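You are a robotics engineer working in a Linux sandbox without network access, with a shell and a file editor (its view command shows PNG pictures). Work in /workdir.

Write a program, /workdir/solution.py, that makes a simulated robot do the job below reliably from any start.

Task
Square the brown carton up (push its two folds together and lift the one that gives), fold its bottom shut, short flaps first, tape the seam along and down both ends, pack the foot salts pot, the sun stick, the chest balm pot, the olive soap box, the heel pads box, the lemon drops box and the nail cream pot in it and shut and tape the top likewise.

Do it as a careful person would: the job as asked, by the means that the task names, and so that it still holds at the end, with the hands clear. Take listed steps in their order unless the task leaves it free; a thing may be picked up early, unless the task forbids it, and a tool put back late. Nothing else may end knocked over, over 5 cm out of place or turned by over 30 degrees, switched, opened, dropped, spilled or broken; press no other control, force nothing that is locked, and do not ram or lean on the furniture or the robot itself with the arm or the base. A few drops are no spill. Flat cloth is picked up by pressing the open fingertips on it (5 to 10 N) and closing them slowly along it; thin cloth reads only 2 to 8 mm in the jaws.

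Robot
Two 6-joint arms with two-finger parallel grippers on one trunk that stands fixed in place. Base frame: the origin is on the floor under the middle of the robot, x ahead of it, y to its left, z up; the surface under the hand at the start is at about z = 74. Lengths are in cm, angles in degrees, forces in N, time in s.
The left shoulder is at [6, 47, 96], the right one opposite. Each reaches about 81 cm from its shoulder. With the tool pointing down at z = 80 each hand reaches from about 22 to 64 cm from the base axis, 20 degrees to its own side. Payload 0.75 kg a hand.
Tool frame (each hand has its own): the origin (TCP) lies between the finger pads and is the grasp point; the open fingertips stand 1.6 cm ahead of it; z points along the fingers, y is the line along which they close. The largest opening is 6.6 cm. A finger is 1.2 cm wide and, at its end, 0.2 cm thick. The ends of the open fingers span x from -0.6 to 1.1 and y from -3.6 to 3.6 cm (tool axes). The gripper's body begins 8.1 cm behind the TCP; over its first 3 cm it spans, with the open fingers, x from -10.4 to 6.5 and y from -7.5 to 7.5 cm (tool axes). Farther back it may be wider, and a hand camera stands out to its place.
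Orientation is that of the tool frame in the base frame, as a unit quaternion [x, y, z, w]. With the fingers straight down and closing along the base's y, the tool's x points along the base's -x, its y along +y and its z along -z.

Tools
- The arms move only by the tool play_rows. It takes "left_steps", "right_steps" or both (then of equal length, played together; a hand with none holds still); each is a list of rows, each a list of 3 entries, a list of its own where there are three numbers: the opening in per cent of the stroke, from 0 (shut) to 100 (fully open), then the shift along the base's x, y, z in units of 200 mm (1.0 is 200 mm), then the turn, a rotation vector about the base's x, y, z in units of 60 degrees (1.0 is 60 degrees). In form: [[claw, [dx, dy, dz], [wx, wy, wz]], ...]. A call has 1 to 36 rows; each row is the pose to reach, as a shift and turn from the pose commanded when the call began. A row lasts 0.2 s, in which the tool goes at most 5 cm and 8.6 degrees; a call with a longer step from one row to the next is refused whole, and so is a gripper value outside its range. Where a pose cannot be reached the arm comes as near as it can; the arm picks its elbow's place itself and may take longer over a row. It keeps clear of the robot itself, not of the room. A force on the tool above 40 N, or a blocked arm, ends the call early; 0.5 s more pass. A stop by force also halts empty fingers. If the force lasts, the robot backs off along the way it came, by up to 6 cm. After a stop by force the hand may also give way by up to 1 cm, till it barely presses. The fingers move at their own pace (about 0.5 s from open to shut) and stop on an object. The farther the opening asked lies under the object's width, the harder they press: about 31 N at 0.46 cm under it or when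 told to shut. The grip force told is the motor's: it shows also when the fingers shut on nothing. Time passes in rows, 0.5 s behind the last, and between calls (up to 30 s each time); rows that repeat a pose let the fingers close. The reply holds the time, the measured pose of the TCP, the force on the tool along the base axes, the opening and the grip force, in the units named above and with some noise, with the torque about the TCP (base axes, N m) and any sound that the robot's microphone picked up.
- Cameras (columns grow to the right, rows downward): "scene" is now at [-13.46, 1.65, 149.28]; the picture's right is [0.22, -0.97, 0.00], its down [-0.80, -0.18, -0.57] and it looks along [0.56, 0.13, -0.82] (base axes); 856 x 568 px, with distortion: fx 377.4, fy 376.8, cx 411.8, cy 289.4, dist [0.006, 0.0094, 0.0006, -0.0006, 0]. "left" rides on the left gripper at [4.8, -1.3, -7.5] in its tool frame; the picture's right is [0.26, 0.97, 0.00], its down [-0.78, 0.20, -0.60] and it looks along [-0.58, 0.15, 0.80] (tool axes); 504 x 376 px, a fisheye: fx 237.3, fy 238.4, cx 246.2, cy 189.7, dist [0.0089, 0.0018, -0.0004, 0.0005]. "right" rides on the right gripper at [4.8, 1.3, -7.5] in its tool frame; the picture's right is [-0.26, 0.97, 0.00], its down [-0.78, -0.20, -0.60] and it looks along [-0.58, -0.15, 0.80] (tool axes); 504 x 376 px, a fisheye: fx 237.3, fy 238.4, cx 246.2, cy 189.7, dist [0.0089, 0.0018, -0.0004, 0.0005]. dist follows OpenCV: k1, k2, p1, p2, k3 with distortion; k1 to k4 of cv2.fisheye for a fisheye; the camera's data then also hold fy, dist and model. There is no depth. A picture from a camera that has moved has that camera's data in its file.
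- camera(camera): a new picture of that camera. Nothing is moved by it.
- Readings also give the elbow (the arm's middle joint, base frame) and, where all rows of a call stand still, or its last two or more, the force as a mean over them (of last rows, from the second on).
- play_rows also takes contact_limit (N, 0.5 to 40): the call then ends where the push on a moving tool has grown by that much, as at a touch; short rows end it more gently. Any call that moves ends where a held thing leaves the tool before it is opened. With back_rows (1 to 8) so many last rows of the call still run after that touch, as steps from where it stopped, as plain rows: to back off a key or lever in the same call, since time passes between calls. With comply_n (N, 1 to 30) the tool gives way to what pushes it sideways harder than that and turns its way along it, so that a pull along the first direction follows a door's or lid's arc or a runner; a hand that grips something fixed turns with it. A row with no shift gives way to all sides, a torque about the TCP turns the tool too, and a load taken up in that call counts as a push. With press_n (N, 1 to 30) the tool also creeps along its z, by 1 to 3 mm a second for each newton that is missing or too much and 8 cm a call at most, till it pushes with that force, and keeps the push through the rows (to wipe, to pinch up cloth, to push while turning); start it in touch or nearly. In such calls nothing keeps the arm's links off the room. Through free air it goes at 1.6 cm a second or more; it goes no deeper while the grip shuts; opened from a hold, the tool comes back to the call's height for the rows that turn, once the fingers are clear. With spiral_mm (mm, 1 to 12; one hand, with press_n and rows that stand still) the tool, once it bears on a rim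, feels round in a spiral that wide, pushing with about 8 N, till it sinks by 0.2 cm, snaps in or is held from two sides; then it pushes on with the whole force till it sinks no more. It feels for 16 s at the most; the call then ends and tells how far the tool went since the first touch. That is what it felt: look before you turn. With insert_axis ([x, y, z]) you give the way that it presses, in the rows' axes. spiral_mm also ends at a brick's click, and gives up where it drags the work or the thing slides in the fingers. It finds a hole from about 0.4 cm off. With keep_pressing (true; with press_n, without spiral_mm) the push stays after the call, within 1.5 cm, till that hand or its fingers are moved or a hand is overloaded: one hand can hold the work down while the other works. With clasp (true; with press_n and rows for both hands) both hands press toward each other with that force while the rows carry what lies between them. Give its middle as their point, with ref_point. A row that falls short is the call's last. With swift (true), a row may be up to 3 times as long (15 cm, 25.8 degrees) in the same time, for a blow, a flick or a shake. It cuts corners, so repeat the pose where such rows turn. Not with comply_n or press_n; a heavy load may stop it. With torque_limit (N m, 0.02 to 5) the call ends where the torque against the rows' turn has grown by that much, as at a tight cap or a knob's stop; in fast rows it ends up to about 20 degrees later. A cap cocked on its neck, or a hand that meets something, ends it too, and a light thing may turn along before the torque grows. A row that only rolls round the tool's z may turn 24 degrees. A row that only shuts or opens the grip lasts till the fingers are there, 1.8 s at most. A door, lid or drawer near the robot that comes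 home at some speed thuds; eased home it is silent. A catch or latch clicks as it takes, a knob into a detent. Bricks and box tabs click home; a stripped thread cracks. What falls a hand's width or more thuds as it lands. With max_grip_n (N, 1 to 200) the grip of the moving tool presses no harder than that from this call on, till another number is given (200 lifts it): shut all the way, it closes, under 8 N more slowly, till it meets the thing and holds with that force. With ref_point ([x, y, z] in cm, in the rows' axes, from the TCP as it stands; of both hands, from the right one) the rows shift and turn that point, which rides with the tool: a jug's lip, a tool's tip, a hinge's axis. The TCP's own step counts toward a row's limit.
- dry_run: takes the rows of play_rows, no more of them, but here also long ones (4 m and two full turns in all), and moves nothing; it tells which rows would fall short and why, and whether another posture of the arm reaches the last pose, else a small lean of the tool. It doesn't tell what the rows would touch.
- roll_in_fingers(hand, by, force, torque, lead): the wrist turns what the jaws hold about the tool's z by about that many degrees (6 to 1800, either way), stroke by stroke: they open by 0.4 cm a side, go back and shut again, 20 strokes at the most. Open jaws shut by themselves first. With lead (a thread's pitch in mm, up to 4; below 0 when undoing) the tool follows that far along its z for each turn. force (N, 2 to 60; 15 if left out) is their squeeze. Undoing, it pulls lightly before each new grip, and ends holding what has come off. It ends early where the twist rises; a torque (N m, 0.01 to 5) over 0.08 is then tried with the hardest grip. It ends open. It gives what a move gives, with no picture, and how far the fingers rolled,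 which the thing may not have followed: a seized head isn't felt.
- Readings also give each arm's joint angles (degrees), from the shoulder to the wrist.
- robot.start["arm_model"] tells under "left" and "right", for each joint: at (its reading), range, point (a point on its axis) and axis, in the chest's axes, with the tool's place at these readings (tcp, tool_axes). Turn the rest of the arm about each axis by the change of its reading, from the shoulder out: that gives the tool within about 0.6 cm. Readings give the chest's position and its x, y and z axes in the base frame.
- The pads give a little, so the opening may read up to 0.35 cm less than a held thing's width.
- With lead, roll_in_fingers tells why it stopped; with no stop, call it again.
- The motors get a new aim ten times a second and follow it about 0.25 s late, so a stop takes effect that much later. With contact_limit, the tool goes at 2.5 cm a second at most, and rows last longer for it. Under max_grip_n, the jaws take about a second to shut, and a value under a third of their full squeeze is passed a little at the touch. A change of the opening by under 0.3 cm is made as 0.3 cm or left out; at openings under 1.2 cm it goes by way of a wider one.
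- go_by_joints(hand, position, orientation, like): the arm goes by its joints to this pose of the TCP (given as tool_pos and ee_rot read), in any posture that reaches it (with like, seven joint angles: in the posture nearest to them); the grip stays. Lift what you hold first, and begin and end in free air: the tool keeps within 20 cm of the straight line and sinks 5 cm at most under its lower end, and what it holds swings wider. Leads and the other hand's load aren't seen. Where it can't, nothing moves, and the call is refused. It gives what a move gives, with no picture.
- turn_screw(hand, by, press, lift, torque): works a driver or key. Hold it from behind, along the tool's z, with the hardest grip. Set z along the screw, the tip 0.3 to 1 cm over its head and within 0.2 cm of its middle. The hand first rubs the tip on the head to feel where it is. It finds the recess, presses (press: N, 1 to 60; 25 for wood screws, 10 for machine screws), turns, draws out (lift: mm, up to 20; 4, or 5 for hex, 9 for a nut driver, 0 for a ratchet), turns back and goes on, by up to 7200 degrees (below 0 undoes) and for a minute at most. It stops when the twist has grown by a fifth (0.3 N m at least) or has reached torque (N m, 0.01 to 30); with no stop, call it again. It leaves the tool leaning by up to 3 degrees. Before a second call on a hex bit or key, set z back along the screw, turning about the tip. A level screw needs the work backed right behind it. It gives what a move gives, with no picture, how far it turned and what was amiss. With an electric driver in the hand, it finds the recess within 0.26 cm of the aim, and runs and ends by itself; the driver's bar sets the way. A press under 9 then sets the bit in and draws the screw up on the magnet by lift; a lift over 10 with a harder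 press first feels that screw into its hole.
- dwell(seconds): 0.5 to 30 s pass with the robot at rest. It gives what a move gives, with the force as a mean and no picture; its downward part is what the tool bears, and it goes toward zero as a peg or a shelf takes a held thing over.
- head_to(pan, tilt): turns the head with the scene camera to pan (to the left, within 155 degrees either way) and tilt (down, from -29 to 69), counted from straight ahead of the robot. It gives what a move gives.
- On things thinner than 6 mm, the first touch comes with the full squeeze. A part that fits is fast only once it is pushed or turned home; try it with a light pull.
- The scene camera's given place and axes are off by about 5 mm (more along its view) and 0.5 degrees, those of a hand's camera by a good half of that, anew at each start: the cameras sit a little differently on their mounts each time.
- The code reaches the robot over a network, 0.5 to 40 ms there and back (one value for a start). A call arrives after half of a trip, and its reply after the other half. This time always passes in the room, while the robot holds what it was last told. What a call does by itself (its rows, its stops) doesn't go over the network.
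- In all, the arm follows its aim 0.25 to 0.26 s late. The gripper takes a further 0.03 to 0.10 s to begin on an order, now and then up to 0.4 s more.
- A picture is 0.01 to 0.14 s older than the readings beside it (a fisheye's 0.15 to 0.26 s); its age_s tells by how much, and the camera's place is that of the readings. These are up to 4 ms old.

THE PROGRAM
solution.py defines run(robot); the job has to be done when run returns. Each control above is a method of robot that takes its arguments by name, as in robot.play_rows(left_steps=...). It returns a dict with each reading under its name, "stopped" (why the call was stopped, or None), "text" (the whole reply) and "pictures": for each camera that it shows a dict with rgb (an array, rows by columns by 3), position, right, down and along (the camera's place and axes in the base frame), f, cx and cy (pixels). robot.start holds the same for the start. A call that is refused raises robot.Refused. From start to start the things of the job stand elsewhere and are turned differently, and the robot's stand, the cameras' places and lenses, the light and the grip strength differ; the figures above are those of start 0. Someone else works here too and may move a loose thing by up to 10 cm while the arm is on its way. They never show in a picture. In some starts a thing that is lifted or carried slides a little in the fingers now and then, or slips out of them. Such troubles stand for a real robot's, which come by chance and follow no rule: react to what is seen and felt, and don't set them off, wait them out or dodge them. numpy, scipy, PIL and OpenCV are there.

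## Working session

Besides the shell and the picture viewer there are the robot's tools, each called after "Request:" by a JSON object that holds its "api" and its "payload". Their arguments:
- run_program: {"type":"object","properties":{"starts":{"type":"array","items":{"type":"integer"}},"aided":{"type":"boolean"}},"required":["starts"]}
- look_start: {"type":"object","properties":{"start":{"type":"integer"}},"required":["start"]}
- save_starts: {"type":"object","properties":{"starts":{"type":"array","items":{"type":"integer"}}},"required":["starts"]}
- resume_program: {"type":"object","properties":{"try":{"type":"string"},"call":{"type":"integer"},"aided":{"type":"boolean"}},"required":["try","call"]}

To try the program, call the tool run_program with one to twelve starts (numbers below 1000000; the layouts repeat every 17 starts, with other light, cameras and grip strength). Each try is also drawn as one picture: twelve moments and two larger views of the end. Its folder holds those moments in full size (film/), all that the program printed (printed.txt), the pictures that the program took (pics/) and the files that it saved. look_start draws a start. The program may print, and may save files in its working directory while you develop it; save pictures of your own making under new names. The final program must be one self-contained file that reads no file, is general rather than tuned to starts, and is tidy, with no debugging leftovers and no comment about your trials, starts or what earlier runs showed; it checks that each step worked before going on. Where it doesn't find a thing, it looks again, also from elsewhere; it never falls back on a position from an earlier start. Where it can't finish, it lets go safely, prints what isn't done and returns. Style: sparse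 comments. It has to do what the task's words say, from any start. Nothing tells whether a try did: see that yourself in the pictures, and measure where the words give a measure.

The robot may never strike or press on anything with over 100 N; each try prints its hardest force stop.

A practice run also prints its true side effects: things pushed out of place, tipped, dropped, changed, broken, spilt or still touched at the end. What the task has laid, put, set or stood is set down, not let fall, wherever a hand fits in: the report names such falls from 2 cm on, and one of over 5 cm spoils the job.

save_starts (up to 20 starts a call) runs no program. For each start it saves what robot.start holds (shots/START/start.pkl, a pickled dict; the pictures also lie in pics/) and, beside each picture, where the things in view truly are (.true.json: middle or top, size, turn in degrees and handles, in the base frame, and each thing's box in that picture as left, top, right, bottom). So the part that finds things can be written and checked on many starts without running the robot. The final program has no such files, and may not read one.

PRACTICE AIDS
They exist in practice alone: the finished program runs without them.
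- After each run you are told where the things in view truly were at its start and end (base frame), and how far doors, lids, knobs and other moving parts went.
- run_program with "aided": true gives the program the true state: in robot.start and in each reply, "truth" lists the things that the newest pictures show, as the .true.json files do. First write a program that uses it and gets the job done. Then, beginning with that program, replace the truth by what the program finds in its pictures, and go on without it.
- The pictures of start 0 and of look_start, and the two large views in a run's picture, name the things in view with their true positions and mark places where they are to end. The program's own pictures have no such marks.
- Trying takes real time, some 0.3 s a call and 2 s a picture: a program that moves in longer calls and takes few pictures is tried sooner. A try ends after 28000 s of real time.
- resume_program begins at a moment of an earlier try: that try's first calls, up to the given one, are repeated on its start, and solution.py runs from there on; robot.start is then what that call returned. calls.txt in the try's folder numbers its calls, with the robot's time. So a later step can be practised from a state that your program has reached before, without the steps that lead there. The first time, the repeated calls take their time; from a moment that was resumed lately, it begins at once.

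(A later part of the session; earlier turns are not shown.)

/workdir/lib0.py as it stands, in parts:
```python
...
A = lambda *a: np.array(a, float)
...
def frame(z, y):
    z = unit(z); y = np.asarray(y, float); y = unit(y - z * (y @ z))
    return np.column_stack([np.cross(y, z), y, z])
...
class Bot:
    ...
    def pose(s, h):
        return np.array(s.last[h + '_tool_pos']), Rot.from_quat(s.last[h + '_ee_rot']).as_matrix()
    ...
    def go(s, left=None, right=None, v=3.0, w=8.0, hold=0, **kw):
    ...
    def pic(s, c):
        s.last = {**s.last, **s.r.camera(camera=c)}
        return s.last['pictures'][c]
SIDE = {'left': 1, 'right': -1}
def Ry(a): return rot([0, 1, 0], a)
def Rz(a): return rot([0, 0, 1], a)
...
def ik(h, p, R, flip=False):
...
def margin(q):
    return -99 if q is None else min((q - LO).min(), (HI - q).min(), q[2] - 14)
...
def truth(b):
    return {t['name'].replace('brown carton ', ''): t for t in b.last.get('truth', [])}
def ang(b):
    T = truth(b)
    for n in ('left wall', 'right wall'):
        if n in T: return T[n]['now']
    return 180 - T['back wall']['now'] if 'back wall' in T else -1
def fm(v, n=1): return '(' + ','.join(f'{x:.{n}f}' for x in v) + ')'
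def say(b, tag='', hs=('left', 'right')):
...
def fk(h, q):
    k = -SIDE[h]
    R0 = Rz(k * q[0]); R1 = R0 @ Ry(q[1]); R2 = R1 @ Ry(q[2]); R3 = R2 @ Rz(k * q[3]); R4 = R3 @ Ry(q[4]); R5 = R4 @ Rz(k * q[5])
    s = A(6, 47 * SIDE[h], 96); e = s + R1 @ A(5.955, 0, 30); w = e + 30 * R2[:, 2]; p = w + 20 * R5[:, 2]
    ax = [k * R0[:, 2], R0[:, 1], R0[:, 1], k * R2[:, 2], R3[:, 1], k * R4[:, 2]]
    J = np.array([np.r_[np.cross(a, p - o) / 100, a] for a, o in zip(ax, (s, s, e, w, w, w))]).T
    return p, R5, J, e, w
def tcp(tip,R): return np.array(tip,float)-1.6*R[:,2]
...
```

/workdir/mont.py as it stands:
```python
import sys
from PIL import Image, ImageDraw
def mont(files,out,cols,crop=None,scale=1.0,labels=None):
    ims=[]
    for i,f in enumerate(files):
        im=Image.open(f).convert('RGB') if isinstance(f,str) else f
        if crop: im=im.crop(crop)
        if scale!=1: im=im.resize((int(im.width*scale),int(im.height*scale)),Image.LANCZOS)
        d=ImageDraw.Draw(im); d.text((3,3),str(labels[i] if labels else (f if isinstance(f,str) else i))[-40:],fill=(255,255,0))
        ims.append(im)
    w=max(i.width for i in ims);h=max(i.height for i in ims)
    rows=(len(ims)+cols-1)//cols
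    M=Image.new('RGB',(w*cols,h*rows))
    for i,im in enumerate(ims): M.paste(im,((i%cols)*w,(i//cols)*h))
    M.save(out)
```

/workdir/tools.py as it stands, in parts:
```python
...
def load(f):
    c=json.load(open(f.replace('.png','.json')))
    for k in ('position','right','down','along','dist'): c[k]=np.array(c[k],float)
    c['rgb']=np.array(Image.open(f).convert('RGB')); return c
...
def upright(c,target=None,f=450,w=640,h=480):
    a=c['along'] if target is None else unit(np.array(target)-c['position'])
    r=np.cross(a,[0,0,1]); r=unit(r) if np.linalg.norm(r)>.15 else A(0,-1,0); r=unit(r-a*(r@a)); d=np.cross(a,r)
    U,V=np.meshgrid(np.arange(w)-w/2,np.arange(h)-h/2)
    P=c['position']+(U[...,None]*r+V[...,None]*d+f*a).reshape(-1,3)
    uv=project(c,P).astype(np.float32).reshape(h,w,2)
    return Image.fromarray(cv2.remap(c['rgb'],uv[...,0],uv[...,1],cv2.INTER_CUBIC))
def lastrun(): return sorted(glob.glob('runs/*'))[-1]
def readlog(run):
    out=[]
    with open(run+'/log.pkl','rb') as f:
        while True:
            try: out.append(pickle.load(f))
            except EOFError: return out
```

View /workdir/v/a.png

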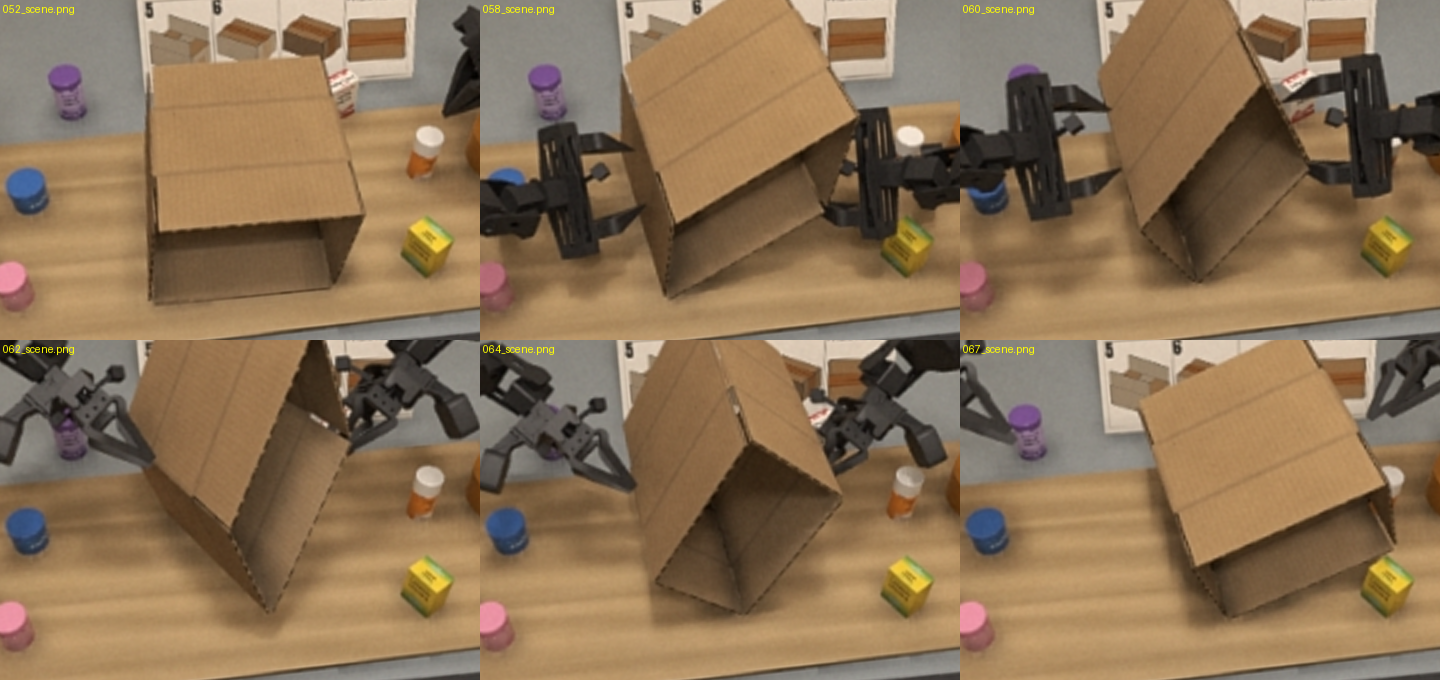

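```bash
cd /workdir; cat >> lib0.py <<'E'
def flaps(b):
    return ' '.join(f"{''.join(w[0] for w in n.split()[:2])}={t['now']:.0f}" for n,t in sorted(truth(b).items()) if 'flap' in n)
E
cat > e1.py <<'E'
def run(robot):
    b=Bot(robot); b.pic('scene')
    c0=A(41.5,-6.5,82.55); B0=np.column_stack([[0,-1,0],[0,0,1],[-1,0,0]]).astype(float)
    psi=math.radians(30)
    for sg in (1,-1):
        R=frame([math.cos(psi),math.sin(psi),0],[0,0,sg]); p=tcp([33.3,-9,90.0],R)
        print(R[:,0],ik('right',p,R))
        if R[1,0]>0: R0,p0=R,p
    po,Ro=B0.T@(p0-c0),B0.T@R0
    corners=np.array([[i*11.2,j*7.7,k*12.7] for i in(-1,1) for j in(-1,1) for k in(-1,1)])
    def at(tip,yaw,clear,xy=(40,-6)):
        B=Rz(yaw)@Ry(tip)@B0; c=A(*xy,74.9+clear-(corners@B.T)[:,2].min())
        return (c+B@po,B@Ro,0)
    for a in ((0,0),(45,-20),(90,-45),(90,-90)): print(a,at(*a,2)[0],ik('right',*at(*a,2)[:2]))
    pr=b.pose('right')[0]
    b.go(right=[(pr+A(-5,-3,8),None,60),(p0-8*R0[:,2]+A(0,-8,8),R0,60),(p0-7*R0[:,2],R0,60)],v=3); say(b,'pre',('right',))
    b.go(right=[(p0,R0,60)],v=1.5); say(b,'at',('right',))
    b.go(right=[(p0,R0,0)],hold=3); b.pic('scene'); say(b,'pinch',('right',))
    b.go(right=[at(0,0,3,c0[:2])]+[at(t,-t/3,3) for t in range(5,46,5)],v=1.5,w=6); b.pic('scene'); say(b,'45',('right',))
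    b.go(right=[at(t,-t/3,3) for t in range(50,91,5)],v=1.5,w=6); b.pic('scene'); say(b,'90',('right',))
    b.go(right=[at(90,y,3) for y in range(-35,-91,-5)],v=1.5,w=6); b.pic('scene'); say(b,'yaw',('right',))
    b.go(right=[at(90,-90,-0.5)],v=.7,hold=1); b.pic('scene'); say(b,'down',('right',))
    p,R=b.cmd['right']; b.go(right=[(p,R,50)],hold=2); b.go(right=[(p-8*R[:,2],R,50)],v=2); b.pic('scene'); say(b,'free',('right',))
    print({n:(t['centre'],t.get('now')) for n,t in truth(b).items() if 'wall' in n or 'flap' in n})
E
cat lib0.py e1.py > solution.py
```

```text
(no output)
```

Request:
{"api": "resume_program", "payload": {"try": "017_start3", "call": 37, "aided": true}}

```text
start 3: the program ran to its end; ended at 91 s after 16 calls; force stops 0; side effects: none; picture: runs/023_start3/film.png
truly, at the start (base frame, cm): foot salts pot middle [63.8, 16.5, 77.7], turned -75.0 degrees; brown carton inside top [36.1, 1.3, 82.7], turned -88.0 degrees; sun stick middle [45.9, -31.3, 78.8], turned -70.0 degrees; chest balm pot middle [45.6, 22.1, 77.0], turned -33.0 degrees; olive soap box middle [37.2, 29.0, 78.6], turned -160.0 degrees; heel pads box middle [58.2, -21.8, 78.4], turned 118.0 degrees; lemon drops box middle [31.8, -27.7, 77.9], turned 34.0 degrees; nail cream pot middle [31.4, 22.3, 77.4], turned 12.0 degrees; brown carton back bottom flap middle [32.2, -13.8, 76.0], turned to 0.0 degrees (shut 90.0, open 0.0); brown carton back wall middle [41.1, -13.5, 76.0], turned to 178.0 degrees (shut 90.0, open 0.0); packing board middle [40.8, -6.1, 74.4], turned -88.0 degrees; brown carton front bottom flap middle [31.7, 1.2, 75.1], turned to 0.0 degrees (shut 90.0, open 0.0); brown carton back top flap middle [50.0, -13.3, 76.0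], turned to 0.0 degrees (shut 90.0, open 0.0); brown carton left bottom flap middle [32.0, 4.7, 75.7], turned to 0.0 degrees (shut 90.0, open 0.0); brown carton left wall middle [40.5, 4.9, 75.7], turned to 2.0 degrees (shut 90.0, open 0.0); brown carton front top flap middle [49.5, 1.7, 75.1], turned to 0.0 degrees (shut 90.0, open 0.0)
truly, at the end (base frame, cm): brown carton middle [41.5, -5.6, 75.1], turned -90.0 degrees; foot salts pot middle [63.8, 16.5, 77.7], turned -75.0 degrees; sun stick middle [46.0, -32.1, 78.8], turned -70.0 degrees; chest balm pot middle [46.4, 21.1, 77.0], turned -30.0 degrees; olive soap box middle [37.5, 28.3, 78.6], turned -160.0 degrees; heel pads box middle [58.3, -22.6, 78.4], turned 118.0 degrees; lemon drops box middle [31.9, -28.7, 77.9], turned 32.0 degrees; nail cream pot middle [31.7, 21.5, 77.4], turned 11.0 degrees; brown carton back bottom flap middle [32.6, -7.4, 90.3], turned to 0.0 degrees (shut 90.0, open 0.0); brown carton right bottom flap middle [33.0, -17.7, 82.7], turned to 0.0 degrees (shut 90.0, open 0.0); brown carton back wall middle [41.5, -7.4, 90.3], turned to 96.9 degrees (shut 90.0, open 0.0); brown carton left wall middle [41.5, 4.7, 82.7], turned to 83.1 degrees (shut 90.0, open 0.0); brown carton right wall middle [41.5, -17.7, 82.7], turned to 83.1 degrees (shut 90.0, open 0.0); brown carton left bottom flap middle [33.0, 4.7, 82.7], turned to 0.0 degrees (shut 90.0, open 0.0); brown carton left top flap middle [50.0, 4.7, 82.7], turned to 0.0 degrees (shut 90.0, open 0.0); brown carton back top flap middle [50.4, -7.4, 90.3], turned to 0.0 degrees (shut 90.0, open 0.0)
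truly, parts that move: brown carton back bottom flap turns from 90 (shut) to 0 (open) degrees: 0 at the start, 0 to 0 on the way, 0 at the end; brown carton back wall turns from 90 (shut) to 0 (open) degrees: 178 at the start, 96.9 to 178 on the way, 96.9 at the end; brown carton front bottom flap turns from 90 (shut) to 0 (open) degrees: 0 at the start, 0 to 0 on the way, 0 at the end; brown carton back top flap turns from 90 (shut) to 0 (open) degrees: 0 at the start, 0 to 0 on the way, 0 at the end; brown carton left bottom flap turns from 90 (shut) to 0 (open) degrees: 0 at the start, 0 to 0 on the way, 0 at the end; brown carton left wall turns from 90 (shut) to 0 (open) degrees: 2 at the start, 2 to 83.1 on the way, 83.1 at the end; brown carton front top flap turns from 90 (shut) to 0 (open) degrees: 0 at the start, 0 to 0 on the way, 0 at the end; brown carton right wall turns from 90 (shut) to 0 (open) degrees: 83.1 at the start, 83.1 to 83.1 on the way, 83.1 at the end
[-0.5   0.87  0.  ] [  72.47   30.42  133.71 -136.42   78.36 -100.86]
[ 0.5  -0.87  0.  ] [  72.47   30.42  133.71 -136.42   78.36   79.14]
(0, 0) [30.41 -9.3  92.05] [  75.64   26.11  134.32 -132.66   76.46 -104.25]
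(45, -20) [ 37.45  -8.58 103.37] [  63.55    5.31  103.56  -54.32   42.84 -166.95]
(90, -45) [ 42.93 -13.6   99.19] [ 41.4    9.69  95.9    2.57  44.48 175.05]
(90, -90) [ 36.7  -13.45  99.19] [  58.33    8.99   96.87  -29.2    60.71 -110.18]
[pre] t79.2 r:d(2.8,-12.2,9.9) F(0,-2,4) o4.0 | a=83  C[41.5, -5.6, 75.1] y-90.0 t0
[at] t80.8 r:d(2.2,-12.6,9.1) F(-6,-3,1) o4.0 | a=83  C[41.5, -5.6, 75.1] y-90.0 t0
[pinch] t82.3 r:d(2.3,-12.6,9.2) F(-5,-1,2) o0.0 | a=83  C[41.5, -5.6, 75.1] y-90.0 t0
[45] t84.2 r:d(-3.6,-12.3,0.5) F(1,0,-5) o0.0 | a=83  C[41.5, -5.6, 75.1] y-90.0 t0
[90] t85.0 r:d(-10.6,-8.5,4.8) F(2,-1,-4) o0.0 | a=83  C[41.5, -5.6, 75.1] y-90.0 t0
[yaw] t85.8 r:d(-2.5,-7.7,4.8) F(2,-1,-4) o0.0 | a=83  C[41.5, -5.6, 75.1] y-90.0 t0
[down] t87.5 r:d(-2.4,-7.8,6.1) F(1,-0,6) o0.0 | a=83  C[41.5, -5.6, 75.1] y-90.0 t0
[free] t90.6 r:d(0.5,-7.9,-0.3) F(6,-4,-6) o3.3 | a=83  C[41.5, -5.6, 75.1] y-90.0 t0
{'back bottom flap': ([32.6, -7.4, 90.3], 0.0), 'right bottom flap': ([33.0, -17.7, 82.7], 0.0), 'back wall': ([41.5, -7.4, 90.3], 96.9), 'left wall': ([41.5, 4.7, 82.7], 83.1), 'right wall': ([41.5, -17.7, 82.7], 83.1), 'left bottom flap': ([33.0, 4.7, 82.7], 0.0), 'left top flap': ([50.0, 4.7, 82.7], 0.0), 'back top flap': ([50.4, -7.4, 90.3], 0.0)}
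```

```bash
cd /workdir; python3 -c "
from tools import *
for cmd,L in readlog(lastrun()):
    q=A(*L['right_joint angles']); q=np.delete(q,2)
    p,R,J,e,w=fk('right',q); print(q,'tcp',p,'wrist',w,'z',R[:,2],'x',R[:,0],'want',ik('right',*cmd['right']))
"; python3 -c "
import pickle;s=pickle.load(open('/workdir/shots/3/start.pkl','rb'));print(s['arm_model']['right']); print(s.keys())"
```

```text
[ 42.5 -32.1 162.6 176.   25.4 -94.1] tcp [ 28.61 -25.47  99.87] wrist [ 14.78 -38.95 105.09] z [ 0.69  0.67 -0.26] x [-0.72  0.69 -0.12] want [  83.9    28.08  143.36 -125.79   84.97  -96.93]
[ 37.6 -15.6 152.3 167.3  31.2 -88.3] tcp [ 34.19 -22.42  99.14] wrist [ 20.45 -35.87 104.66] z [ 0.69  0.67 -0.28] x [-0.72  0.68 -0.12] want [  72.47   30.42  133.71 -136.42   78.36 -100.86]
[ 37.6 -15.4 152.1 167.   31.3 -88. ] tcp [ 34.23 -22.31  99.18] wrist [ 20.54 -35.8  104.67] z [ 0.68  0.67 -0.27] x [-0.72  0.68 -0.12] want [  72.47   30.42  133.71 -136.42   78.36 -100.86]
[ 42.  -24.8 140.8 158.    3.4 -68.9] tcp [ 34.1  -21.1  104.82] wrist [ 20.7  -33.76 112.58] z [ 0.67  0.63 -0.39] x [-0.69  0.73 -0.01] want [  61.43    2.98  104.54  -50.47   38.29 -174.94]
[ 42.1 -24.8 140.1 155.7   2.2 -66.1] tcp [ 34.21 -21.08 105.  ] wrist [ 20.8  -33.63 112.91] z [ 0.67  0.63 -0.4 ] x [-0.68  0.73  0.  ] want [ 37.31  14.2   87.57  14.35  51.08 150.96]
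[ 42.  -24.8 140.1 154.9   2.2 -64.8] tcp [ 34.25 -21.12 105.  ] wrist [ 20.82 -33.65 112.91] z [ 0.67  0.63 -0.4 ] x [-0.68  0.73  0.01] want [  58.33    8.5    95.55  -28.73   62.29 -111.17]
[ 41.7 -22.2 143.8 172.4   9.6 -82.5] tcp [ 34.27 -21.22 102.79] wrist [ 20.73 -33.87 110.31] z [ 0.68  0.63 -0.38] x [-0.68  0.73  0.01] want [  58.33   10.44   99.88  -30.55   56.84 -107.58]
[ 41.7 -22.2 143.9 174.2   9.7 -84.5] tcp [ 34.32 -21.31 102.76] wrist [ 20.71 -33.89 110.26] z [ 0.68  0.63 -0.38] x [-0.68  0.74  0.  ] want [  58.33   10.44   99.88  -30.55   56.84 -107.58]
[ 43.  -25.  143.7 174.1   5.3 -85.7] tcp [ 33.21 -21.37 103.35] wrist [ 19.92 -34.02 111.3 ] z [ 0.66  0.63 -0.4 ] x [-0.7   0.72 -0.02] want [  63.54    3.62   95.25  -28.59   69.28 -108.97]
{'at': [52.02, 16.98, 0.0, 81.55, 0.1, 82.39, 51.66], 'range': [[-175.0, 175.0], [-104.0, 70.0], [0.0, 0.0], [2.0, 178.0], [-175.0, 175.0], [-105.0, 126.0], [-175.0, 175.0]], 'point': [[6.0, -47.0, -4.81], [6.0, -47.0, 0.0], [6.0, -47.0, 0.0], [14.9, -35.6, 26.95], [27.07, -20.01, 23.99], [33.15, -12.22, 22.5], [33.03, -12.34, 12.03]], 'axis': [[0.0, 0.0, 1.0], [-0.7883, 0.6153, 0.0], [0.0, 0.0, 0.0], [-0.7883, 0.6153, 0.0], [0.6085, 0.7796, -0.1483], [-0.7881, 0.6155, 0.0017], [-0.0112, -0.0115, -0.9999]], 'slides': [False, False, False, False, False, False, False], 'tcp': [32.94, -12.45, 2.53], 'tool_axes': [[-0.9999, -0.0053, 0.0105], [-0.0054, 0.9999, -0.0115], [-0.0104, -0.0115, -0.9999]]}
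dict_keys(['stopped', 'text', 'time_s', 'left_tool_pos', 'left_ee_rot', 'left_ft_force', 'left_wrist_torque', 'left_opening', 'left_grip_force', 'left_joint angles', 'left_elbow', 'right_tool_pos', 'right_ee_rot', 'right_ft_force', 'right_wrist_torque', 'right_opening', 'right_grip_force', 'right_joint angles', 'right_elbow', 'chest position', 'chest axes', 'head pan, tilt', 'pictures', 'arm_model'])
```

```bash
cd /workdir; cat >> lib0.py <<'E'
def joints(b,h): return np.delete(A(*b.last[h+'_joint angles']),2)
def jway(b,h,*poses,n=24):
    q=ik(h,*b.cmd[h]); q=joints(b,h) if q is None else q; out=[]
    for p,R,g in poses:
        q1=ik(h,p,R); assert margin(q1)>0,(h,p,q1)
        m=max(1,math.ceil(np.abs(q1-q).max()/4))
        out+=[(*fk(h,q+(q1-q)*i/m)[:2],g) for i in range(1,m+1)]; q=q1
    return out
def chk(h,way,tag=''):
    Q=[ik(h,p,R) for p,R,g in way]
    if any(q is None for q in Q): print(tag,h,'UNREACHABLE',[i for i,q in enumerate(Q) if q is None]); return
    Q=np.array(Q); print(tag,h,'min',fm(Q.min(0),0),'max',fm(Q.max(0),0))
E
python3 - <<'E'
s=open('/workdir/e1.py').read()
s=s.replace("if R[1,0]>0","if R[1,0]<0").replace("        print(R[:,0],ik('right',p,R))\n","")
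s=s.replace("b.go(right=[(pr+A(-5,-3,8),None,60),(p0-8*R0[:,2]+A(0,-8,8),R0,60),(p0-7*R0[:,2],R0,60)],v=3)","b.go(right=[(pr+A(-5,-3,8),None,60)]); b.go(right=jway(b,'right',(p0-8*R0[:,2]+A(0,-8,8),R0,60))+[(p0-7*R0[:,2],R0,60)],v=3)")
s=s.replace("    for a in ((0,0),(45,-20),(90,-45),(90,-90)): print(a,at(*a,2)[0],ik('right',*at(*a,2)[:2]))\n","    chk('right',[at(t,-t/3,3) for t in range(0,91,5)]+[at(90,y,3) for y in range(-35,-91,-5)])\n")
open('/workdir/e1.py','w').write(s)
E
cat lib0.py e1.py > solution.py
```

```text
(no output)
```

Request:
{"api": "resume_program", "payload": {"try": "017_start3", "call": 37, "aided": true}}

```text
start 3: the program ran to its end; ended at 104 s after 18 calls; force stops 0; side effects: none; picture: runs/024_start3/film.png
truly, at the start (base frame, cm): foot salts pot middle [63.8, 16.5, 77.7], turned -75.0 degrees; brown carton inside top [36.1, 1.3, 82.7], turned -88.0 degrees; sun stick middle [45.9, -31.3, 78.8], turned -70.0 degrees; chest balm pot middle [45.6, 22.1, 77.0], turned -33.0 degrees; olive soap box middle [37.2, 29.0, 78.6], turned -160.0 degrees; heel pads box middle [58.2, -21.8, 78.4], turned 118.0 degrees; lemon drops box middle [31.8, -27.7, 77.9], turned 34.0 degrees; nail cream pot middle [31.4, 22.3, 77.4], turned 12.0 degrees; brown carton back bottom flap middle [32.2, -13.8, 76.0], turned to 0.0 degrees (shut 90.0, open 0.0); brown carton back wall middle [41.1, -13.5, 76.0], turned to 178.0 degrees (shut 90.0, open 0.0); packing board middle [40.8, -6.1, 74.4], turned -88.0 degrees; brown carton front bottom flap middle [31.7, 1.2, 75.1], turned to 0.0 degrees (shut 90.0, open 0.0); brown carton back top flap middle [50.0, -13.3, 76.0], turned to 0.0 degrees (shut 90.0, open 0.0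); brown carton left bottom flap middle [32.0, 4.7, 75.7], turned to 0.0 degrees (shut 90.0, open 0.0); brown carton left wall middle [40.5, 4.9, 75.7], turned to 2.0 degrees (shut 90.0, open 0.0); brown carton front top flap middle [49.5, 1.7, 75.1], turned to 0.0 degrees (shut 90.0, open 0.0)
truly, at the end (base frame, cm): brown carton middle [40.7, 1.7, 87.5], turned -179.0 degrees; foot salts pot middle [63.8, 16.5, 77.7], turned -75.0 degrees; brown carton inside top [40.8, -6.0, 92.0], turned -179.0 degrees; sun stick middle [46.0, -32.1, 78.8], turned -70.0 degrees; chest balm pot middle [46.4, 21.1, 77.0], turned -30.0 degrees; olive soap box middle [37.5, 28.3, 78.6], turned -160.0 degrees; heel pads box middle [58.3, -22.6, 78.4], turned 118.0 degrees; lemon drops box middle [31.9, -28.7, 77.9], turned 32.0 degrees; nail cream pot middle [31.7, 21.5, 77.4], turned 11.0 degrees; brown carton back bottom flap middle [39.0, -13.5, 96.4], turned to 0.9 degrees (shut 90.0, open 0.0); brown carton right bottom flap middle [28.6, -6.2, 96.0], turned to 0.0 degrees (shut 90.0, open 0.0); brown carton back wall middle [39.0, -13.6, 87.5], turned to 97.8 degrees (shut 90.0, open 0.0); brown carton right wall middle [28.6, -6.2, 87.5], turned to 82.2 degrees (shut 90.0, open 0.0); brown carton front bottom flap middle [40.7, 1.6, 96.4], turned to 0.9 degrees (shut 90.0, open 0.0); brown carton left bottom flap middle [51.0, -5.7, 96.0], turned to 0.0 degrees (shut 90.0, open 0.0); brown carton back top flap middle [39.0, -13.6, 78.7], turned to 0.0 degrees (shut 90.0, open 0.0)
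truly, parts that move: brown carton back bottom flap turns from 90 (shut) to 0 (open) degrees: 0 at the start, -1.9 to 0.9 on the way, 0.9 at the end; brown carton back wall turns from 90 (shut) to 0 (open) degrees: 178 at the start, 96.9 to 178 on the way, 97.8 at the end; brown carton front bottom flap turns from 90 (shut) to 0 (open) degrees: 0 at the start, 0 to 0.9 on the way, 0.9 at the end; brown carton back top flap turns from 90 (shut) to 0 (open) degrees: 0 at the start, 0 to 0 on the way, 0 at the end; brown carton left bottom flap turns from 90 (shut) to 0 (open) degrees: 0 at the start, 0 to 0 on the way, 0 at the end; brown carton left wall turns from 90 (shut) to 0 (open) degrees: 2 at the start, 2 to 83.1 on the way, 82.2 at the end; brown carton front top flap turns from 90 (shut) to 0 (open) degrees: 0 at the start, 0 to 0 on the way, 0 at the end; brown carton right wall turns from 90 (shut) to 0 (open) degrees: 83.1 at the start, 82.1 to 83.1 on the way, 82.2 at the end
 right min (37,3,87,-132,38,-29) max (76,24,135,14,75,74)
[pre] t87.3 r:d(0.1,-0.8,0.9) F(-0,-4,5) o4.0 | a=83  C[41.5, -5.6, 75.1] y-90.0 t0
[at] t88.8 r:d(0.0,-0.7,0.7) F(-3,-6,4) o4.0 | a=83  C[41.5, -5.6, 75.1] y-90.0 t0
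[pinch] t90.3 r:d(0.0,-0.5,0.7) F(-3,-5,6) o0.3 | a=83  C[41.6, -5.6, 75.2] y-90.0 t0
[45] t94.3 r:d(-0.0,-0.7,-0.6) F(-2,-2,-5) o0.2 | a=82  C[34.6, -4.9, 85.7] y-104.0 t45
[90] t96.7 r:d(0.0,-0.6,0.6) F(-3,-2,-0) o0.2 | a=82 bb=-2 C[33.8, -2.2, 89.6] y-119.0 t87
[yaw] t99.6 r:d(-0.2,-0.6,0.2) F(-5,-7,-4) o0.2 | a=82 bb=-2 C[40.4, 1.0, 89.2] y-178.0 t86
[down] t101.4 r:d(0.0,-0.4,1.1) F(1,2,5) o0.2 | a=82  C[40.8, 1.7, 87.7] y-179.0 t90
[free] t104.5 r:d(0.0,-0.5,-0.6) F(1,1,-5) o3.3 | a=82  C[40.7, 1.7, 87.5] y-179.0 t90
{'back bottom flap': ([39.0, -13.5, 96.4], 0.9), 'right bottom flap': ([28.6, -6.2, 96.0], 0.0), 'back wall': ([39.0, -13.6, 87.5], 97.8), 'right wall': ([28.6, -6.2, 87.5], 82.2), 'front bottom flap': ([40.7, 1.6, 96.4], 0.9), 'left bottom flap': ([51.0, -5.7, 96.0], 0.0), 'back top flap': ([39.0, -13.6, 78.7], 0.0), 'left wall': ([51.0, -5.7, 87.5], 82.2)}
```

```bash
cd /workdir; cat runs/024_start3/calls.txt | tail -19 | tr '\n' ';'; cat > e1.py <<'E'
def run(robot):
    b=Bot(robot); b.pic('scene'); b.grip['right']=0
    c0=A(41.5,-6.5,82.55); B0=np.column_stack([[0,-1,0],[0,0,1],[-1,0,0]]).astype(float)
    psi=math.radians(30)
    R0=frame([math.cos(psi),math.sin(psi),0],[0,0,-1]); p0=tcp([33.3,-9,90.0],R0)
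    po,Ro=B0.T@(p0-c0),B0.T@R0
    corners=np.array([[i*11.2,j*7.7,k*12.7] for i in(-1,1) for j in(-1,1) for k in(-1,1)])
    def at(tip,yaw,clear,xy=(38,-3)):
        B=Rz(yaw)@Ry(tip)@B0; c=A(*xy,74.9+clear-(corners@B.T)[:,2].min())
        return (c+B@po,B@Ro,0)
    b.go(right=[at(90,y,3) for y in range(-30,1,5)],v=1.5,w=6)
    b.go(right=[at(90,0,-0.5)],v=.7,hold=1)
    p,R=b.cmd['right']; b.go(right=[(p,R,50)],hold=2); b.go(right=[(p-8*R[:,2],R,50),(p-8*R[:,2]+A(-4,-14,0),R,50)],v=2); b.pic('scene'); say(b,'free',('right',))
    T=truth(b); W={h:A(*T[h+' bottom flap']['pivot']) for h in SIDE}; print(W)
    def hand(h,a,r,off=0.6):
        k=SIDE[h]; t=math.radians(a); s=math.radians(np.interp(a,[0,90,135],[35,50,65]))
        R=frame([0,-k*math.cos(s),-math.sin(s)],[-k,0,0])
        tip=W[h]+r*A(0,-k*math.sin(t),math.cos(t))+off*A(0,k*math.cos(t),math.sin(t))
        return (tcp(tip,R),R,0)
    rad=lambda a: np.interp(a,[0,60,100,135],[5.5,5.5,4.2,3.5])
    both=lambda L,**k: b.go(left=[hand('left',*a) for a in L],right=[hand('right',*a) for a in L],**k)
    for h in SIDE: chk(h,[hand(h,a,rad(a)) for a in range(0,136,5)])
    b.go(**{h:jway(b,h,hand(h,0,7,5)) for h in SIDE},v=4)
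    a0=0
    for a1,hold in ((45,0),(95,0),(95,15),(120,0),(145,0),(145,15)):
        both([(a,rad(a)) for a in np.linspace(a0,a1,int((a1-a0)/7)+2)],v=1,hold=2); b.pic('scene'); say(b,f'at{a1}')
        if hold: b.last=robot.dwell(seconds=hold); say(b,'held')
        both([(a,rad(a),1.5) for a in np.linspace(a1,0,8)],v=2,hold=2); b.pic('scene'); print('  rest',flaps(b))
E
cat lib0.py e1.py > solution.py
```

```text
37 75.9 s dwell;38 75.9 s camera;39 77.3 s play_rows;40 85.0 s play_rows;41 87.3 s play_rows;42 88.8 s play_rows;43 90.3 s play_rows;44 90.4 s camera;45 94.3 s play_rows;46 94.3 s camera;47 96.7 s play_rows;48 96.7 s camera;49 99.6 s play_rows;50 99.6 s camera;51 101.4 s play_rows;52 101.4 s camera;53 103.1 s play_rows;54 104.5 s play_rows;55 104.5 s camera;
```

Request:
{"api": "resume_program", "payload": {"try": "024_start3", "call": 48, "aided": true}}

```text
start 3: the program ran to its end; ended at 189 s after 34 calls; force stops 0; side effects: none; picture: runs/025_start3/film.png
truly, at the start (base frame, cm): foot salts pot middle [63.8, 16.5, 77.7], turned -75.0 degrees; brown carton inside top [36.1, 1.3, 82.7], turned -88.0 degrees; sun stick middle [45.9, -31.3, 78.8], turned -70.0 degrees; chest balm pot middle [45.6, 22.1, 77.0], turned -33.0 degrees; olive soap box middle [37.2, 29.0, 78.6], turned -160.0 degrees; heel pads box middle [58.2, -21.8, 78.4], turned 118.0 degrees; lemon drops box middle [31.8, -27.7, 77.9], turned 34.0 degrees; nail cream pot middle [31.4, 22.3, 77.4], turned 12.0 degrees; brown carton back bottom flap middle [32.2, -13.8, 76.0], turned to 0.0 degrees (shut 90.0, open 0.0); brown carton back wall middle [41.1, -13.5, 76.0], turned to 178.0 degrees (shut 90.0, open 0.0); packing board middle [40.8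, -6.1, 74.4], turned -88.0 degrees; brown carton front bottom flap middle [31.7, 1.2, 75.1], turned to 0.0 degrees (shut 90.0, open 0.0); brown carton back top flap middle [50.0, -13.3, 76.0], turned to 0.0 degrees (shut 90.0, open 0.0); brown carton left bottom flap middle [32.0, 4.7, 75.7], turned to 0.0 degrees (shut 90.0, open 0.0); brown carton left wall middle [40.5, 4.9, 75.7], turned to 2.0 degrees (shut 90.0, open 0.0); brown carton front top flap middle [49.5, 1.7, 75.1], turned to 0.0 degrees (shut 90.0, open 0.0)
truly, at the end (base frame, cm): brown carton middle [40.2, -8.5, 87.5], turned -12.0 degrees; foot salts pot middle [63.8, 16.5, 77.7], turned -75.0 degrees; brown carton inside top [41.9, -1.0, 92.0], turned -12.0 degrees; sun stick middle [46.0, -32.1, 78.8], turned -70.0 degrees; chest balm pot middle [46.4, 21.1, 77.0], turned -30.0 degrees; olive soap box middle [37.5, 28.3, 78.6], turned -160.0 degrees; heel pads box middle [58.3, -22.6, 78.4], turned 118.0 degrees; lemon drops box middle [32.0, -28.7, 77.9], turned 32.0 degrees; nail cream pot middle [31.7, 21.5, 77.4], turned 11.0 degrees; brown carton front bottom flap middle [40.2, -8.4, 96.4], turned to 1.4 degrees (shut 90.0, open 0.0); brown carton left bottom flap middle [34.3, -0.2, 96.0], turned to -0.8 degrees (shut 90.0, open 0.0); brown carton back bottom flap middle [50.3, 3.1, 96.4], turned to 0.1 degrees (shut 90.0, open 0.0); brown carton left wall middle [34.4, -0.2, 87.5], turned to 60.7 degrees (shut 90.0, open 0.0); brown carton back wall middle [50.3, 3.1, 87.5], turned to 119.3 degrees (shut 90.0, open 0.0); brown carton front top flap middle [40.2, -8.4, 78.7], turned to 0.8 degrees (shut 90.0, open 0.0); brown carton right bottom flap middle [56.1, -5.1, 96.0], turned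 to 1.3 degrees (shut 90.0, open 0.0)
truly, parts that move: brown carton back bottom flap turns from 90 (shut) to 0 (open) degrees: 0 at the start, -2.8 to 0.8 on the way, 0.1 at the end; brown carton back wall turns from 90 (shut) to 0 (open) degrees: 178 at the start, 96.9 to 178 on the way, 119.3 at the end; brown carton front bottom flap turns from 90 (shut) to 0 (open) degrees: 0 at the start, -2.2 to 1.5 on the way, 1.4 at the end; brown carton back top flap turns from 90 (shut) to 0 (open) degrees: 0 at the start, -0.5 to 0.4 on the way, -0.5 at the end; brown carton left bottom flap turns from 90 (shut) to 0 (open) degrees: 0 at the start, -1.5 to 4.7 on the way, -0.8 at the end; brown carton left wall turns from 90 (shut) to 0 (open) degrees: 2 at the start, 2 to 83.1 on the way, 60.7 at the end; brown carton front top flap turns from 90 (shut) to 0 (open) degrees: 0 at the start, -1 to 0.9 on the way, 0.8 at the end; brown carton right wall turns from 90 (shut) to 0 (open) degrees: 83.1 at the start, 36.5 to 83.1 on the way, 63.9 at the end
[free] t106.0 r:d(0.3,0.3,-0.5) F(9,4,1) o3.3 | a=82  C[30.4, -1.7, 87.5] y-89.0 t90
{'left': array([38. ,  8.6, 92.2]), 'right': array([ 38.1, -13.8,  92.2])}
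 left min (32,11,88,22,44,81) max (45,24,108,67,52,124)
 right min (25,7,98,25,46,76) max (40,18,113,66,54,116)
[at45] t118.0 l:d(-0.2,0.6,0.0) F(-6,7,0) o0.0 r:d(0.2,-0.2,0.1) F(-6,-6,3) o0.0 | a=43 lb=4 rb=3 C[31.8, -1.4, 87.5] y-55.0 t90
  rest bb=-0 fb=-1 lb=1 rb=1
[at95] t124.5 l:d(0.0,0.2,0.9) F(-6,6,4) o0.0 r:d(0.6,-0.3,0.6) F(-4,-5,5) o0.0 | a=36 bb=-3 fb=-2 lb=5 rb=5 C[30.9, -1.5, 87.5] y-45.0 t90
  rest bb=-1 fb=-1 lb=1 rb=1
[at95] t131.0 l:d(-0.0,0.6,0.3) F(-6,6,-1) o0.0 r:d(-0.1,-0.1,-0.1) F(-7,-6,1) o0.0 | a=47  C[32.9, -5.4, 87.5] y-32.0 t90
[held] t146.6 l:d(0.0,0.5,0.3) F(-3,3,0) o0.0 r:d(0.1,-0.0,-0.1) F(-3,-4,2) o0.0 | a=47  C[32.9, -5.3, 87.5] y-32.0 t90
  rest bb=-1 fb=1 lb=0 rb=1
[at120] t153.9 l:d(-0.2,-0.0,1.1) F(-6,5,7) o0.0 r:d(-0.1,0.9,1.5) F(-8,-4,12) o0.0 | a=54  C[36.3, -7.7, 87.5] y-19.0 t90
  rest bb=-1 fb=1 lb=-0 rb=1
[at145] t161.8 l:d(-0.0,-0.7,2.1) F(4,-4,16) o0.0 r:d(0.0,0.3,0.5) F(-1,-0,6) o0.0 | a=64  C[38.7, -9.6, 87.5] y-16.0 t90
  rest bb=-1 fb=1 lb=-1 lt=0 rb=1
[at145] t170.3 l:d(-0.2,0.3,0.5) F(0,-0,3) o0.0 r:d(0.0,0.2,0.3) F(2,0,3) o0.0 | a=60  C[39.6, -9.0, 87.5] y-8.0 t90
[held] t185.9 l:d(-0.3,0.3,0.2) F(-0,0,1) o0.0 r:d(-0.1,0.1,-0.0) F(-1,-0,2) o0.0 | a=60  C[39.6, -9.0, 87.5] y-8.0 t90
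  rest bb=0 fb=1 ft=1 lb=-1 rb=1
```

```bash
cd /workdir; sed -n '48,56p' runs/025_start3/calls.txt | tr '\n' ';'; cat > e1.py <<'E'
def run(robot):
    b=Bot(robot); b.pic('scene')
    W={'left':A(38,8.6,92.2),'right':A(38.1,-13.8,92.2)}; xn=30.4; c=-2
    RL=frame([0,-.5,-.866],[-1,0,0]); pl=tcp([xn,c+4,96.3],RL)
    print(RL[:,0],ik('left',pl,RL))
    def hand(h,a,r,off=0.6):
        k=SIDE[h]; t=math.radians(a); s=math.radians(np.interp(a,[0,90,135],[35,50,65]))
        R=frame([0,-k*math.cos(s),-math.sin(s)],[-k,0,0])
        tip=W[h]+r*A(0,-k*math.sin(t),math.cos(t))+off*A(0,k*math.cos(t),math.sin(t)); tip[0]=xn+3.2
        return (tcp(tip,R),R,0)
    rad=lambda a: np.interp(a,[0,60,100,135],[5.5,5.5,4.2,3.5])
    b.go(left=jway(b,'left',(pl-7*RL[:,2],RL,60)),right=jway(b,'right',hand('right',0,9,5)),v=4)
    b.go(left=[(pl,RL,60)],v=2); b.go(left=[(pl,RL,0)],hold=3); b.pic('scene'); say(b,'held')
    a0=0
    for a1,hold in ((25,0),(50,0),(95,0),(95,15),(120,0),(145,0),(145,15)):
        b.go(right=[hand('right',a,rad(a)) for a in np.linspace(a0,a1,int((a1-a0)/7)+2)],v=1,hold=2); b.pic('scene'); say(b,f'at{a1}')
        if hold: b.last=robot.dwell(seconds=hold); say(b,'held')
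        b.go(right=[hand('right',a,rad(a),1.5) for a in np.linspace(a1,0,8)],v=2,hold=2); b.pic('scene'); print('  rest',ang(b),flaps(b))
E
cat lib0.py e1.py > solution.py
```

```text
48 96.7 s camera;49 96.7 s camera;50 99.2 s play_rows;51 100.9 s play_rows;52 103.0 s play_rows;53 106.0 s play_rows;54 106.0 s camera;55 113.7 s play_rows;56 114.7 s play_rows;
```

Request:
{"api": "resume_program", "payload": {"try": "025_start3", "call": 54, "aided": true}}

```text
start 3: the program ran to its end; ended at 197 s after 36 calls; force stops 0; side effects: pk carton front bottom is still touched; picture: runs/026_start3/film.png
truly, at the start (base frame, cm): foot salts pot middle [63.8, 16.5, 77.7], turned -75.0 degrees; brown carton inside top [36.1, 1.3, 82.7], turned -88.0 degrees; sun stick middle [45.9, -31.3, 78.8], turned -70.0 degrees; chest balm pot middle [45.6, 22.1, 77.0], turned -33.0 degrees; olive soap box middle [37.2, 29.0, 78.6], turned -160.0 degrees; heel pads box middle [58.2, -21.8, 78.4], turned 118.0 degrees; lemon drops box middle [31.8, -27.7, 77.9], turned 34.0 degrees; nail cream pot middle [31.4, 22.3, 77.4], turned 12.0 degrees; brown carton back bottom flap middle [32.2, -13.8, 76.0], turned to 0.0 degrees (shut 90.0, open 0.0); brown carton back wall middle [41.1, -13.5, 76.0], turned to 178.0 degrees (shut 90.0, open 0.0); packing board middle [40.8, -6.1, 74.4], turned -88.0 degrees; brown carton front bottom flap middle [31.7, 1.2, 75.1], turned to 0.0 degrees (shut 90.0, open 0.0); brown carton back top flap middle [50.0, -13.3, 76.0], turned to 0.0 degrees (shut 90.0, open 0.0); brown carton left bottom flap middle [32.0, 4.7, 75.7], turned to 0.0 degrees (shut 90.0, open 0.0); brown carton left wall middle [40.5, 4.9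, 75.7], turned to 2.0 degrees (shut 90.0, open 0.0); brown carton front top flap middle [49.5, 1.7, 75.1], turned to 0.0 degrees (shut 90.0, open 0.0)
truly, at the end (base frame, cm): brown carton middle [31.6, -1.4, 87.5], turned -80.0 degrees; foot salts pot middle [63.8, 16.5, 77.7], turned -75.0 degrees; brown carton inside top [39.1, -0.1, 92.0], turned -80.0 degrees; sun stick middle [46.0, -32.1, 78.8], turned -70.0 degrees; chest balm pot middle [46.4, 21.1, 77.0], turned -30.0 degrees; olive soap box middle [37.5, 28.3, 78.6], turned -160.0 degrees; heel pads box middle [58.3, -22.6, 78.4], turned 118.0 degrees; lemon drops box middle [32.0, -28.7, 77.9], turned 32.0 degrees; nail cream pot middle [31.7, 21.5, 77.4], turned 11.0 degrees; brown carton front bottom flap middle [31.8, -1.4, 96.4], turned to 3.9 degrees (shut 90.0, open 0.0); brown carton left bottom flap middle [37.3, 8.7, 96.0], turned to 0.4 degrees (shut 90.0, open 0.0); brown carton right bottom flap middle [41.1, -13.3, 96.0], turned to -0.2 degrees (shut 90.0, open 0.0); brown carton left wall middle [37.3, 8.7, 87.5], turned to 73.0 degrees (shut 90.0, open 0.0); brown carton right wall middle [41.2, -13.3, 87.5], turned to 73.0 degrees (shut 90.0, open 0.0); brown carton back bottom flap middle [46.8, -3.1, 96.4], turned to 0.7 degrees (shut 90.0, open 0.0); brown carton front top flap middle [31.6, -1.4, 78.7], turned to 0.3 degrees (shut 90.0, open 0.0)
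truly, parts that move: brown carton back bottom flap turns from 90 (shut) to 0 (open) degrees: 0 at the start, -1.7 to 0.7 on the way, 0.7 at the end; brown carton back wall turns from 90 (shut) to 0 (open) degrees: 178 at the start, 97.7 to 178 on the way, 107 at the end; brown carton front bottom flap turns from 90 (shut) to 0 (open) degrees: 0 at the start, 0 to 5.7 on the way, 3.9 at the end; brown carton back top flap turns from 90 (shut) to 0 (open) degrees: 0 at the start, 0 to 0 on the way, 0 at the end; brown carton left bottom flap turns from 90 (shut) to 0 (open) degrees: 0 at the start, 0 to 0.8 on the way, 0.4 at the end; brown carton left wall turns from 90 (shut) to 0 (open) degrees: 2 at the start, 2 to 82.3 on the way, 73 at the end; brown carton front top flap turns from 90 (shut) to 0 (open) degrees: 0 at the start, -0.8 to 0.3 on the way, 0.3 at the end; brown carton right bottom flap turns from 90 (shut) to 0 (open) degrees: 0 at the start, -0.6 to 3.1 on the way, -0.2 at the end
[ 0.   -0.87  0.5 ] [ 54.49  14.47  92.1   22.13  50.42 133.76]
[held] t117.8 l:d(-0.2,0.1,0.6) F(0,-1,4) o0.2 r:d(-0.1,0.1,0.2) F(4,2,-1) o0.0 | a=79 fb=4 C[30.6, -1.8, 87.6] y-83.0 t90
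[at25] t120.7 l:d(0.4,0.4,0.6) F(1,3,5) o0.2 r:d(0.2,-0.9,0.3) F(-6,-10,-2) o0.0 | a=75 fb=4 rb=3 C[31.3, -1.5, 87.5] y-80.0 t90
  rest 75.2 bb=1 fb=4 lb=1 rb=2
[at50] t126.0 l:d(0.7,0.6,0.5) F(1,3,4) o0.3 r:d(-0.6,-0.4,0.3) F(-7,-8,1) o0.0 | a=72 fb=4 rb=3 C[31.8, -1.3, 87.5] y-78.0 t90
  rest 74.9 bb=1 fb=4 lb=1 rb=1
[at95] t132.5 l:d(1.3,0.9,0.5) F(4,3,5) o0.3 r:d(-0.4,-0.4,0.7) F(-9,-10,6) o0.0 | a=69 fb=5 rb=2 C[32.5, -0.9, 87.5] y-76.0 t90
  rest 74.8 bb=1 fb=4 lb=1 rb=-1
[at95] t139.0 l:d(1.1,0.8,0.5) F(3,2,3) o0.3 r:d(-0.9,0.2,0.6) F(-9,-5,2) o0.0 | a=69 fb=6 C[32.3, -1.1, 87.5] y-76.0 t90
[held] t154.6 l:d(1.1,0.8,0.5) F(3,2,4) o0.3 r:d(-0.7,0.2,0.6) F(-6,-4,2) o0.0 | a=69 fb=6 C[32.3, -1.1, 87.5] y-76.0 t90
  rest 73.3 bb=1 fb=4 lb=0 rb=-0
[at120] t161.9 l:d(1.1,0.8,0.5) F(2,2,3) o0.3 r:d(-1.0,0.0,0.5) F(-10,-8,2) o0.0 | a=68 fb=5 C[32.3, -1.1, 87.5] y-76.0 t90
  rest 72.8 bb=1 fb=4 ft=0 lb=0 rb=-0
[at145] t169.8 l:d(1.1,0.8,0.5) F(3,2,4) o0.3 r:d(-1.1,0.5,1.0) F(-5,-2,5) o0.0 | a=68 fb=5 rb=2 C[32.3, -1.1, 87.5] y-76.0 t90
  rest 72.8 bb=1 fb=4 ft=0 lb=0 rb=-0
[at145] t178.3 l:d(1.1,0.8,0.5) F(2,1,2) o0.3 r:d(-1.0,0.4,0.9) F(-3,-1,4) o0.0 | a=68 fb=5 C[32.4, -1.1, 87.5] y-76.0 t90
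[held] t193.8 l:d(1.1,0.8,0.5) F(3,2,3) o0.3 r:d(-1.0,0.3,0.7) F(-4,-1,4) o0.0 | a=68 fb=5 C[32.4, -1.1, 87.5] y-76.0 t90
  rest 73.0 bb=1 fb=4 ft=0 lb=0 rb=-0
```

```bash
cd /workdir; python3 -c "
from tools import *
fs=sorted(glob.glob(lastrun()+'/pics/*scene.png'))
fs=fs[-15:]; fs=[fs[i] for i in (0,1,3,5,9,11)]
mont([upright(load(s),[38,-5,94],f=800,w=480,h=380) for s in fs],'v/a.png',3)"
```

```text
(no output)
```

View /workdir/v/a.png

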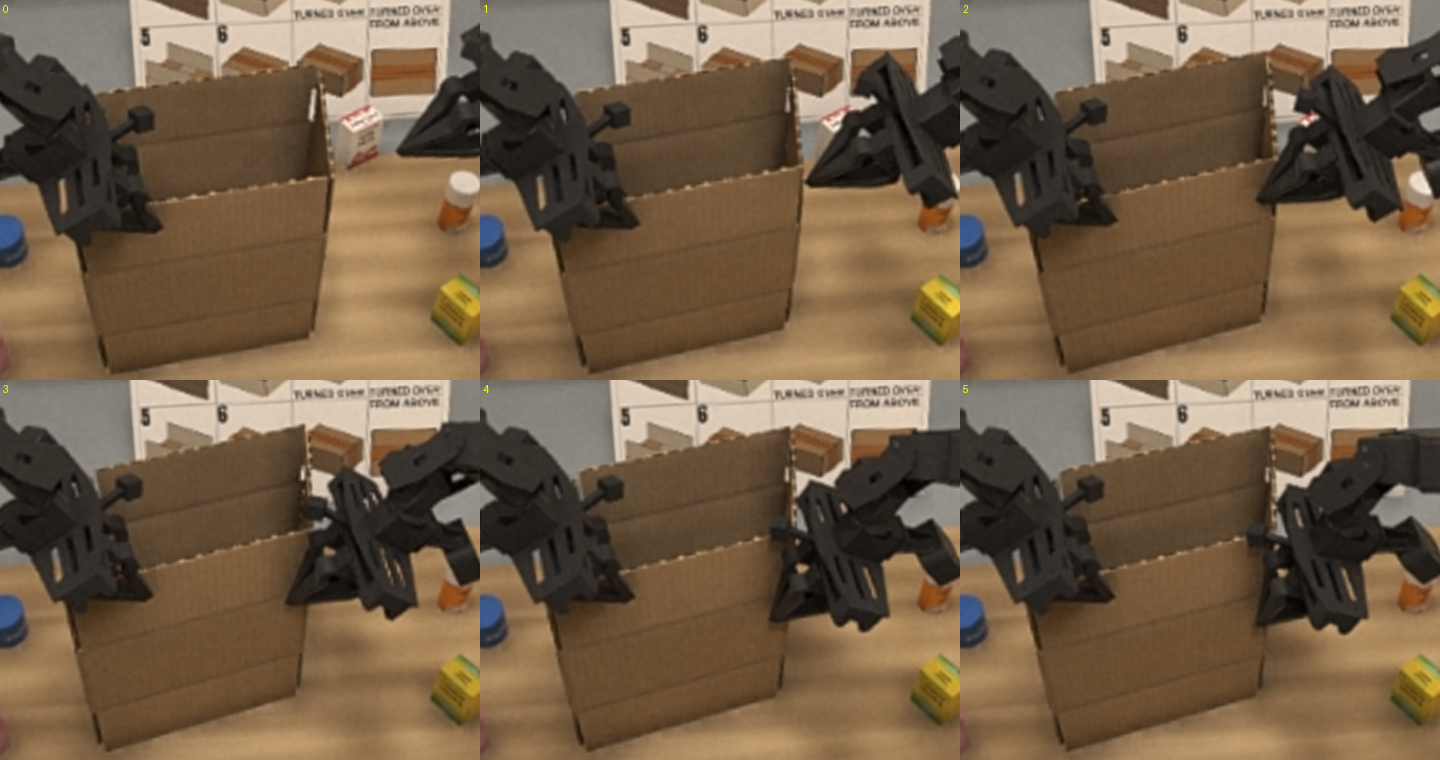

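```bash
cd /workdir; cat > e1.py <<'E'
def run(robot):
    b=Bot(robot); b.pic('scene')
    W=A(38,8.6,92.2); n=A(0,-1,0)
    def tw(a,r,g,tool=None,side=0):
        t=math.radians(a); e=n*math.sin(t)+A(0,0,1)*math.cos(t); u=math.radians(a if tool is None else tool)
        R=frame(-(n*math.sin(u)+A(0,0,1)*math.cos(u)),[0,1,0])
        return (tcp(W+r*e+A(side,0,0),R),R,g)
    def rep(tag): b.pic('scene'); say(b,tag,('right',)); print('   M',b.last['right_wrist_torque'],'tool tilt',math.degrees(math.asin(b.pose('right')[1][1,2])))
    p,R,_=tw(0,4.5,100,30); print(R[:,0],ik('right',p,R))
    b.go(right=[(b.pose('right')[0]+A(0,0,6),None,100)]); b.go(right=jway(b,'right',(p+A(0,-1,7),R,100)),v=4)
    b.go(right=[(p,R,100)],v=2); rep('at')
    b.go(right=[tw(15,4.5,0,30)],hold=4); rep('pinch')
    for a in (30,45,60):
        b.go(right=[tw(x,4.5,0) for x in (a-10,a-5,a) if x>=30],v=1,w=4,hold=2); rep(a)
    b.go(right=[tw(60,4.5,100)],hold=4); rep('open')
    b.go(right=[tw(45,5,100,55)],hold=2); b.go(right=[tw(45,11,100,45)],hold=2); rep('free')
E
cat lib0.py e1.py > solution.py
```

```text
(no output)
```

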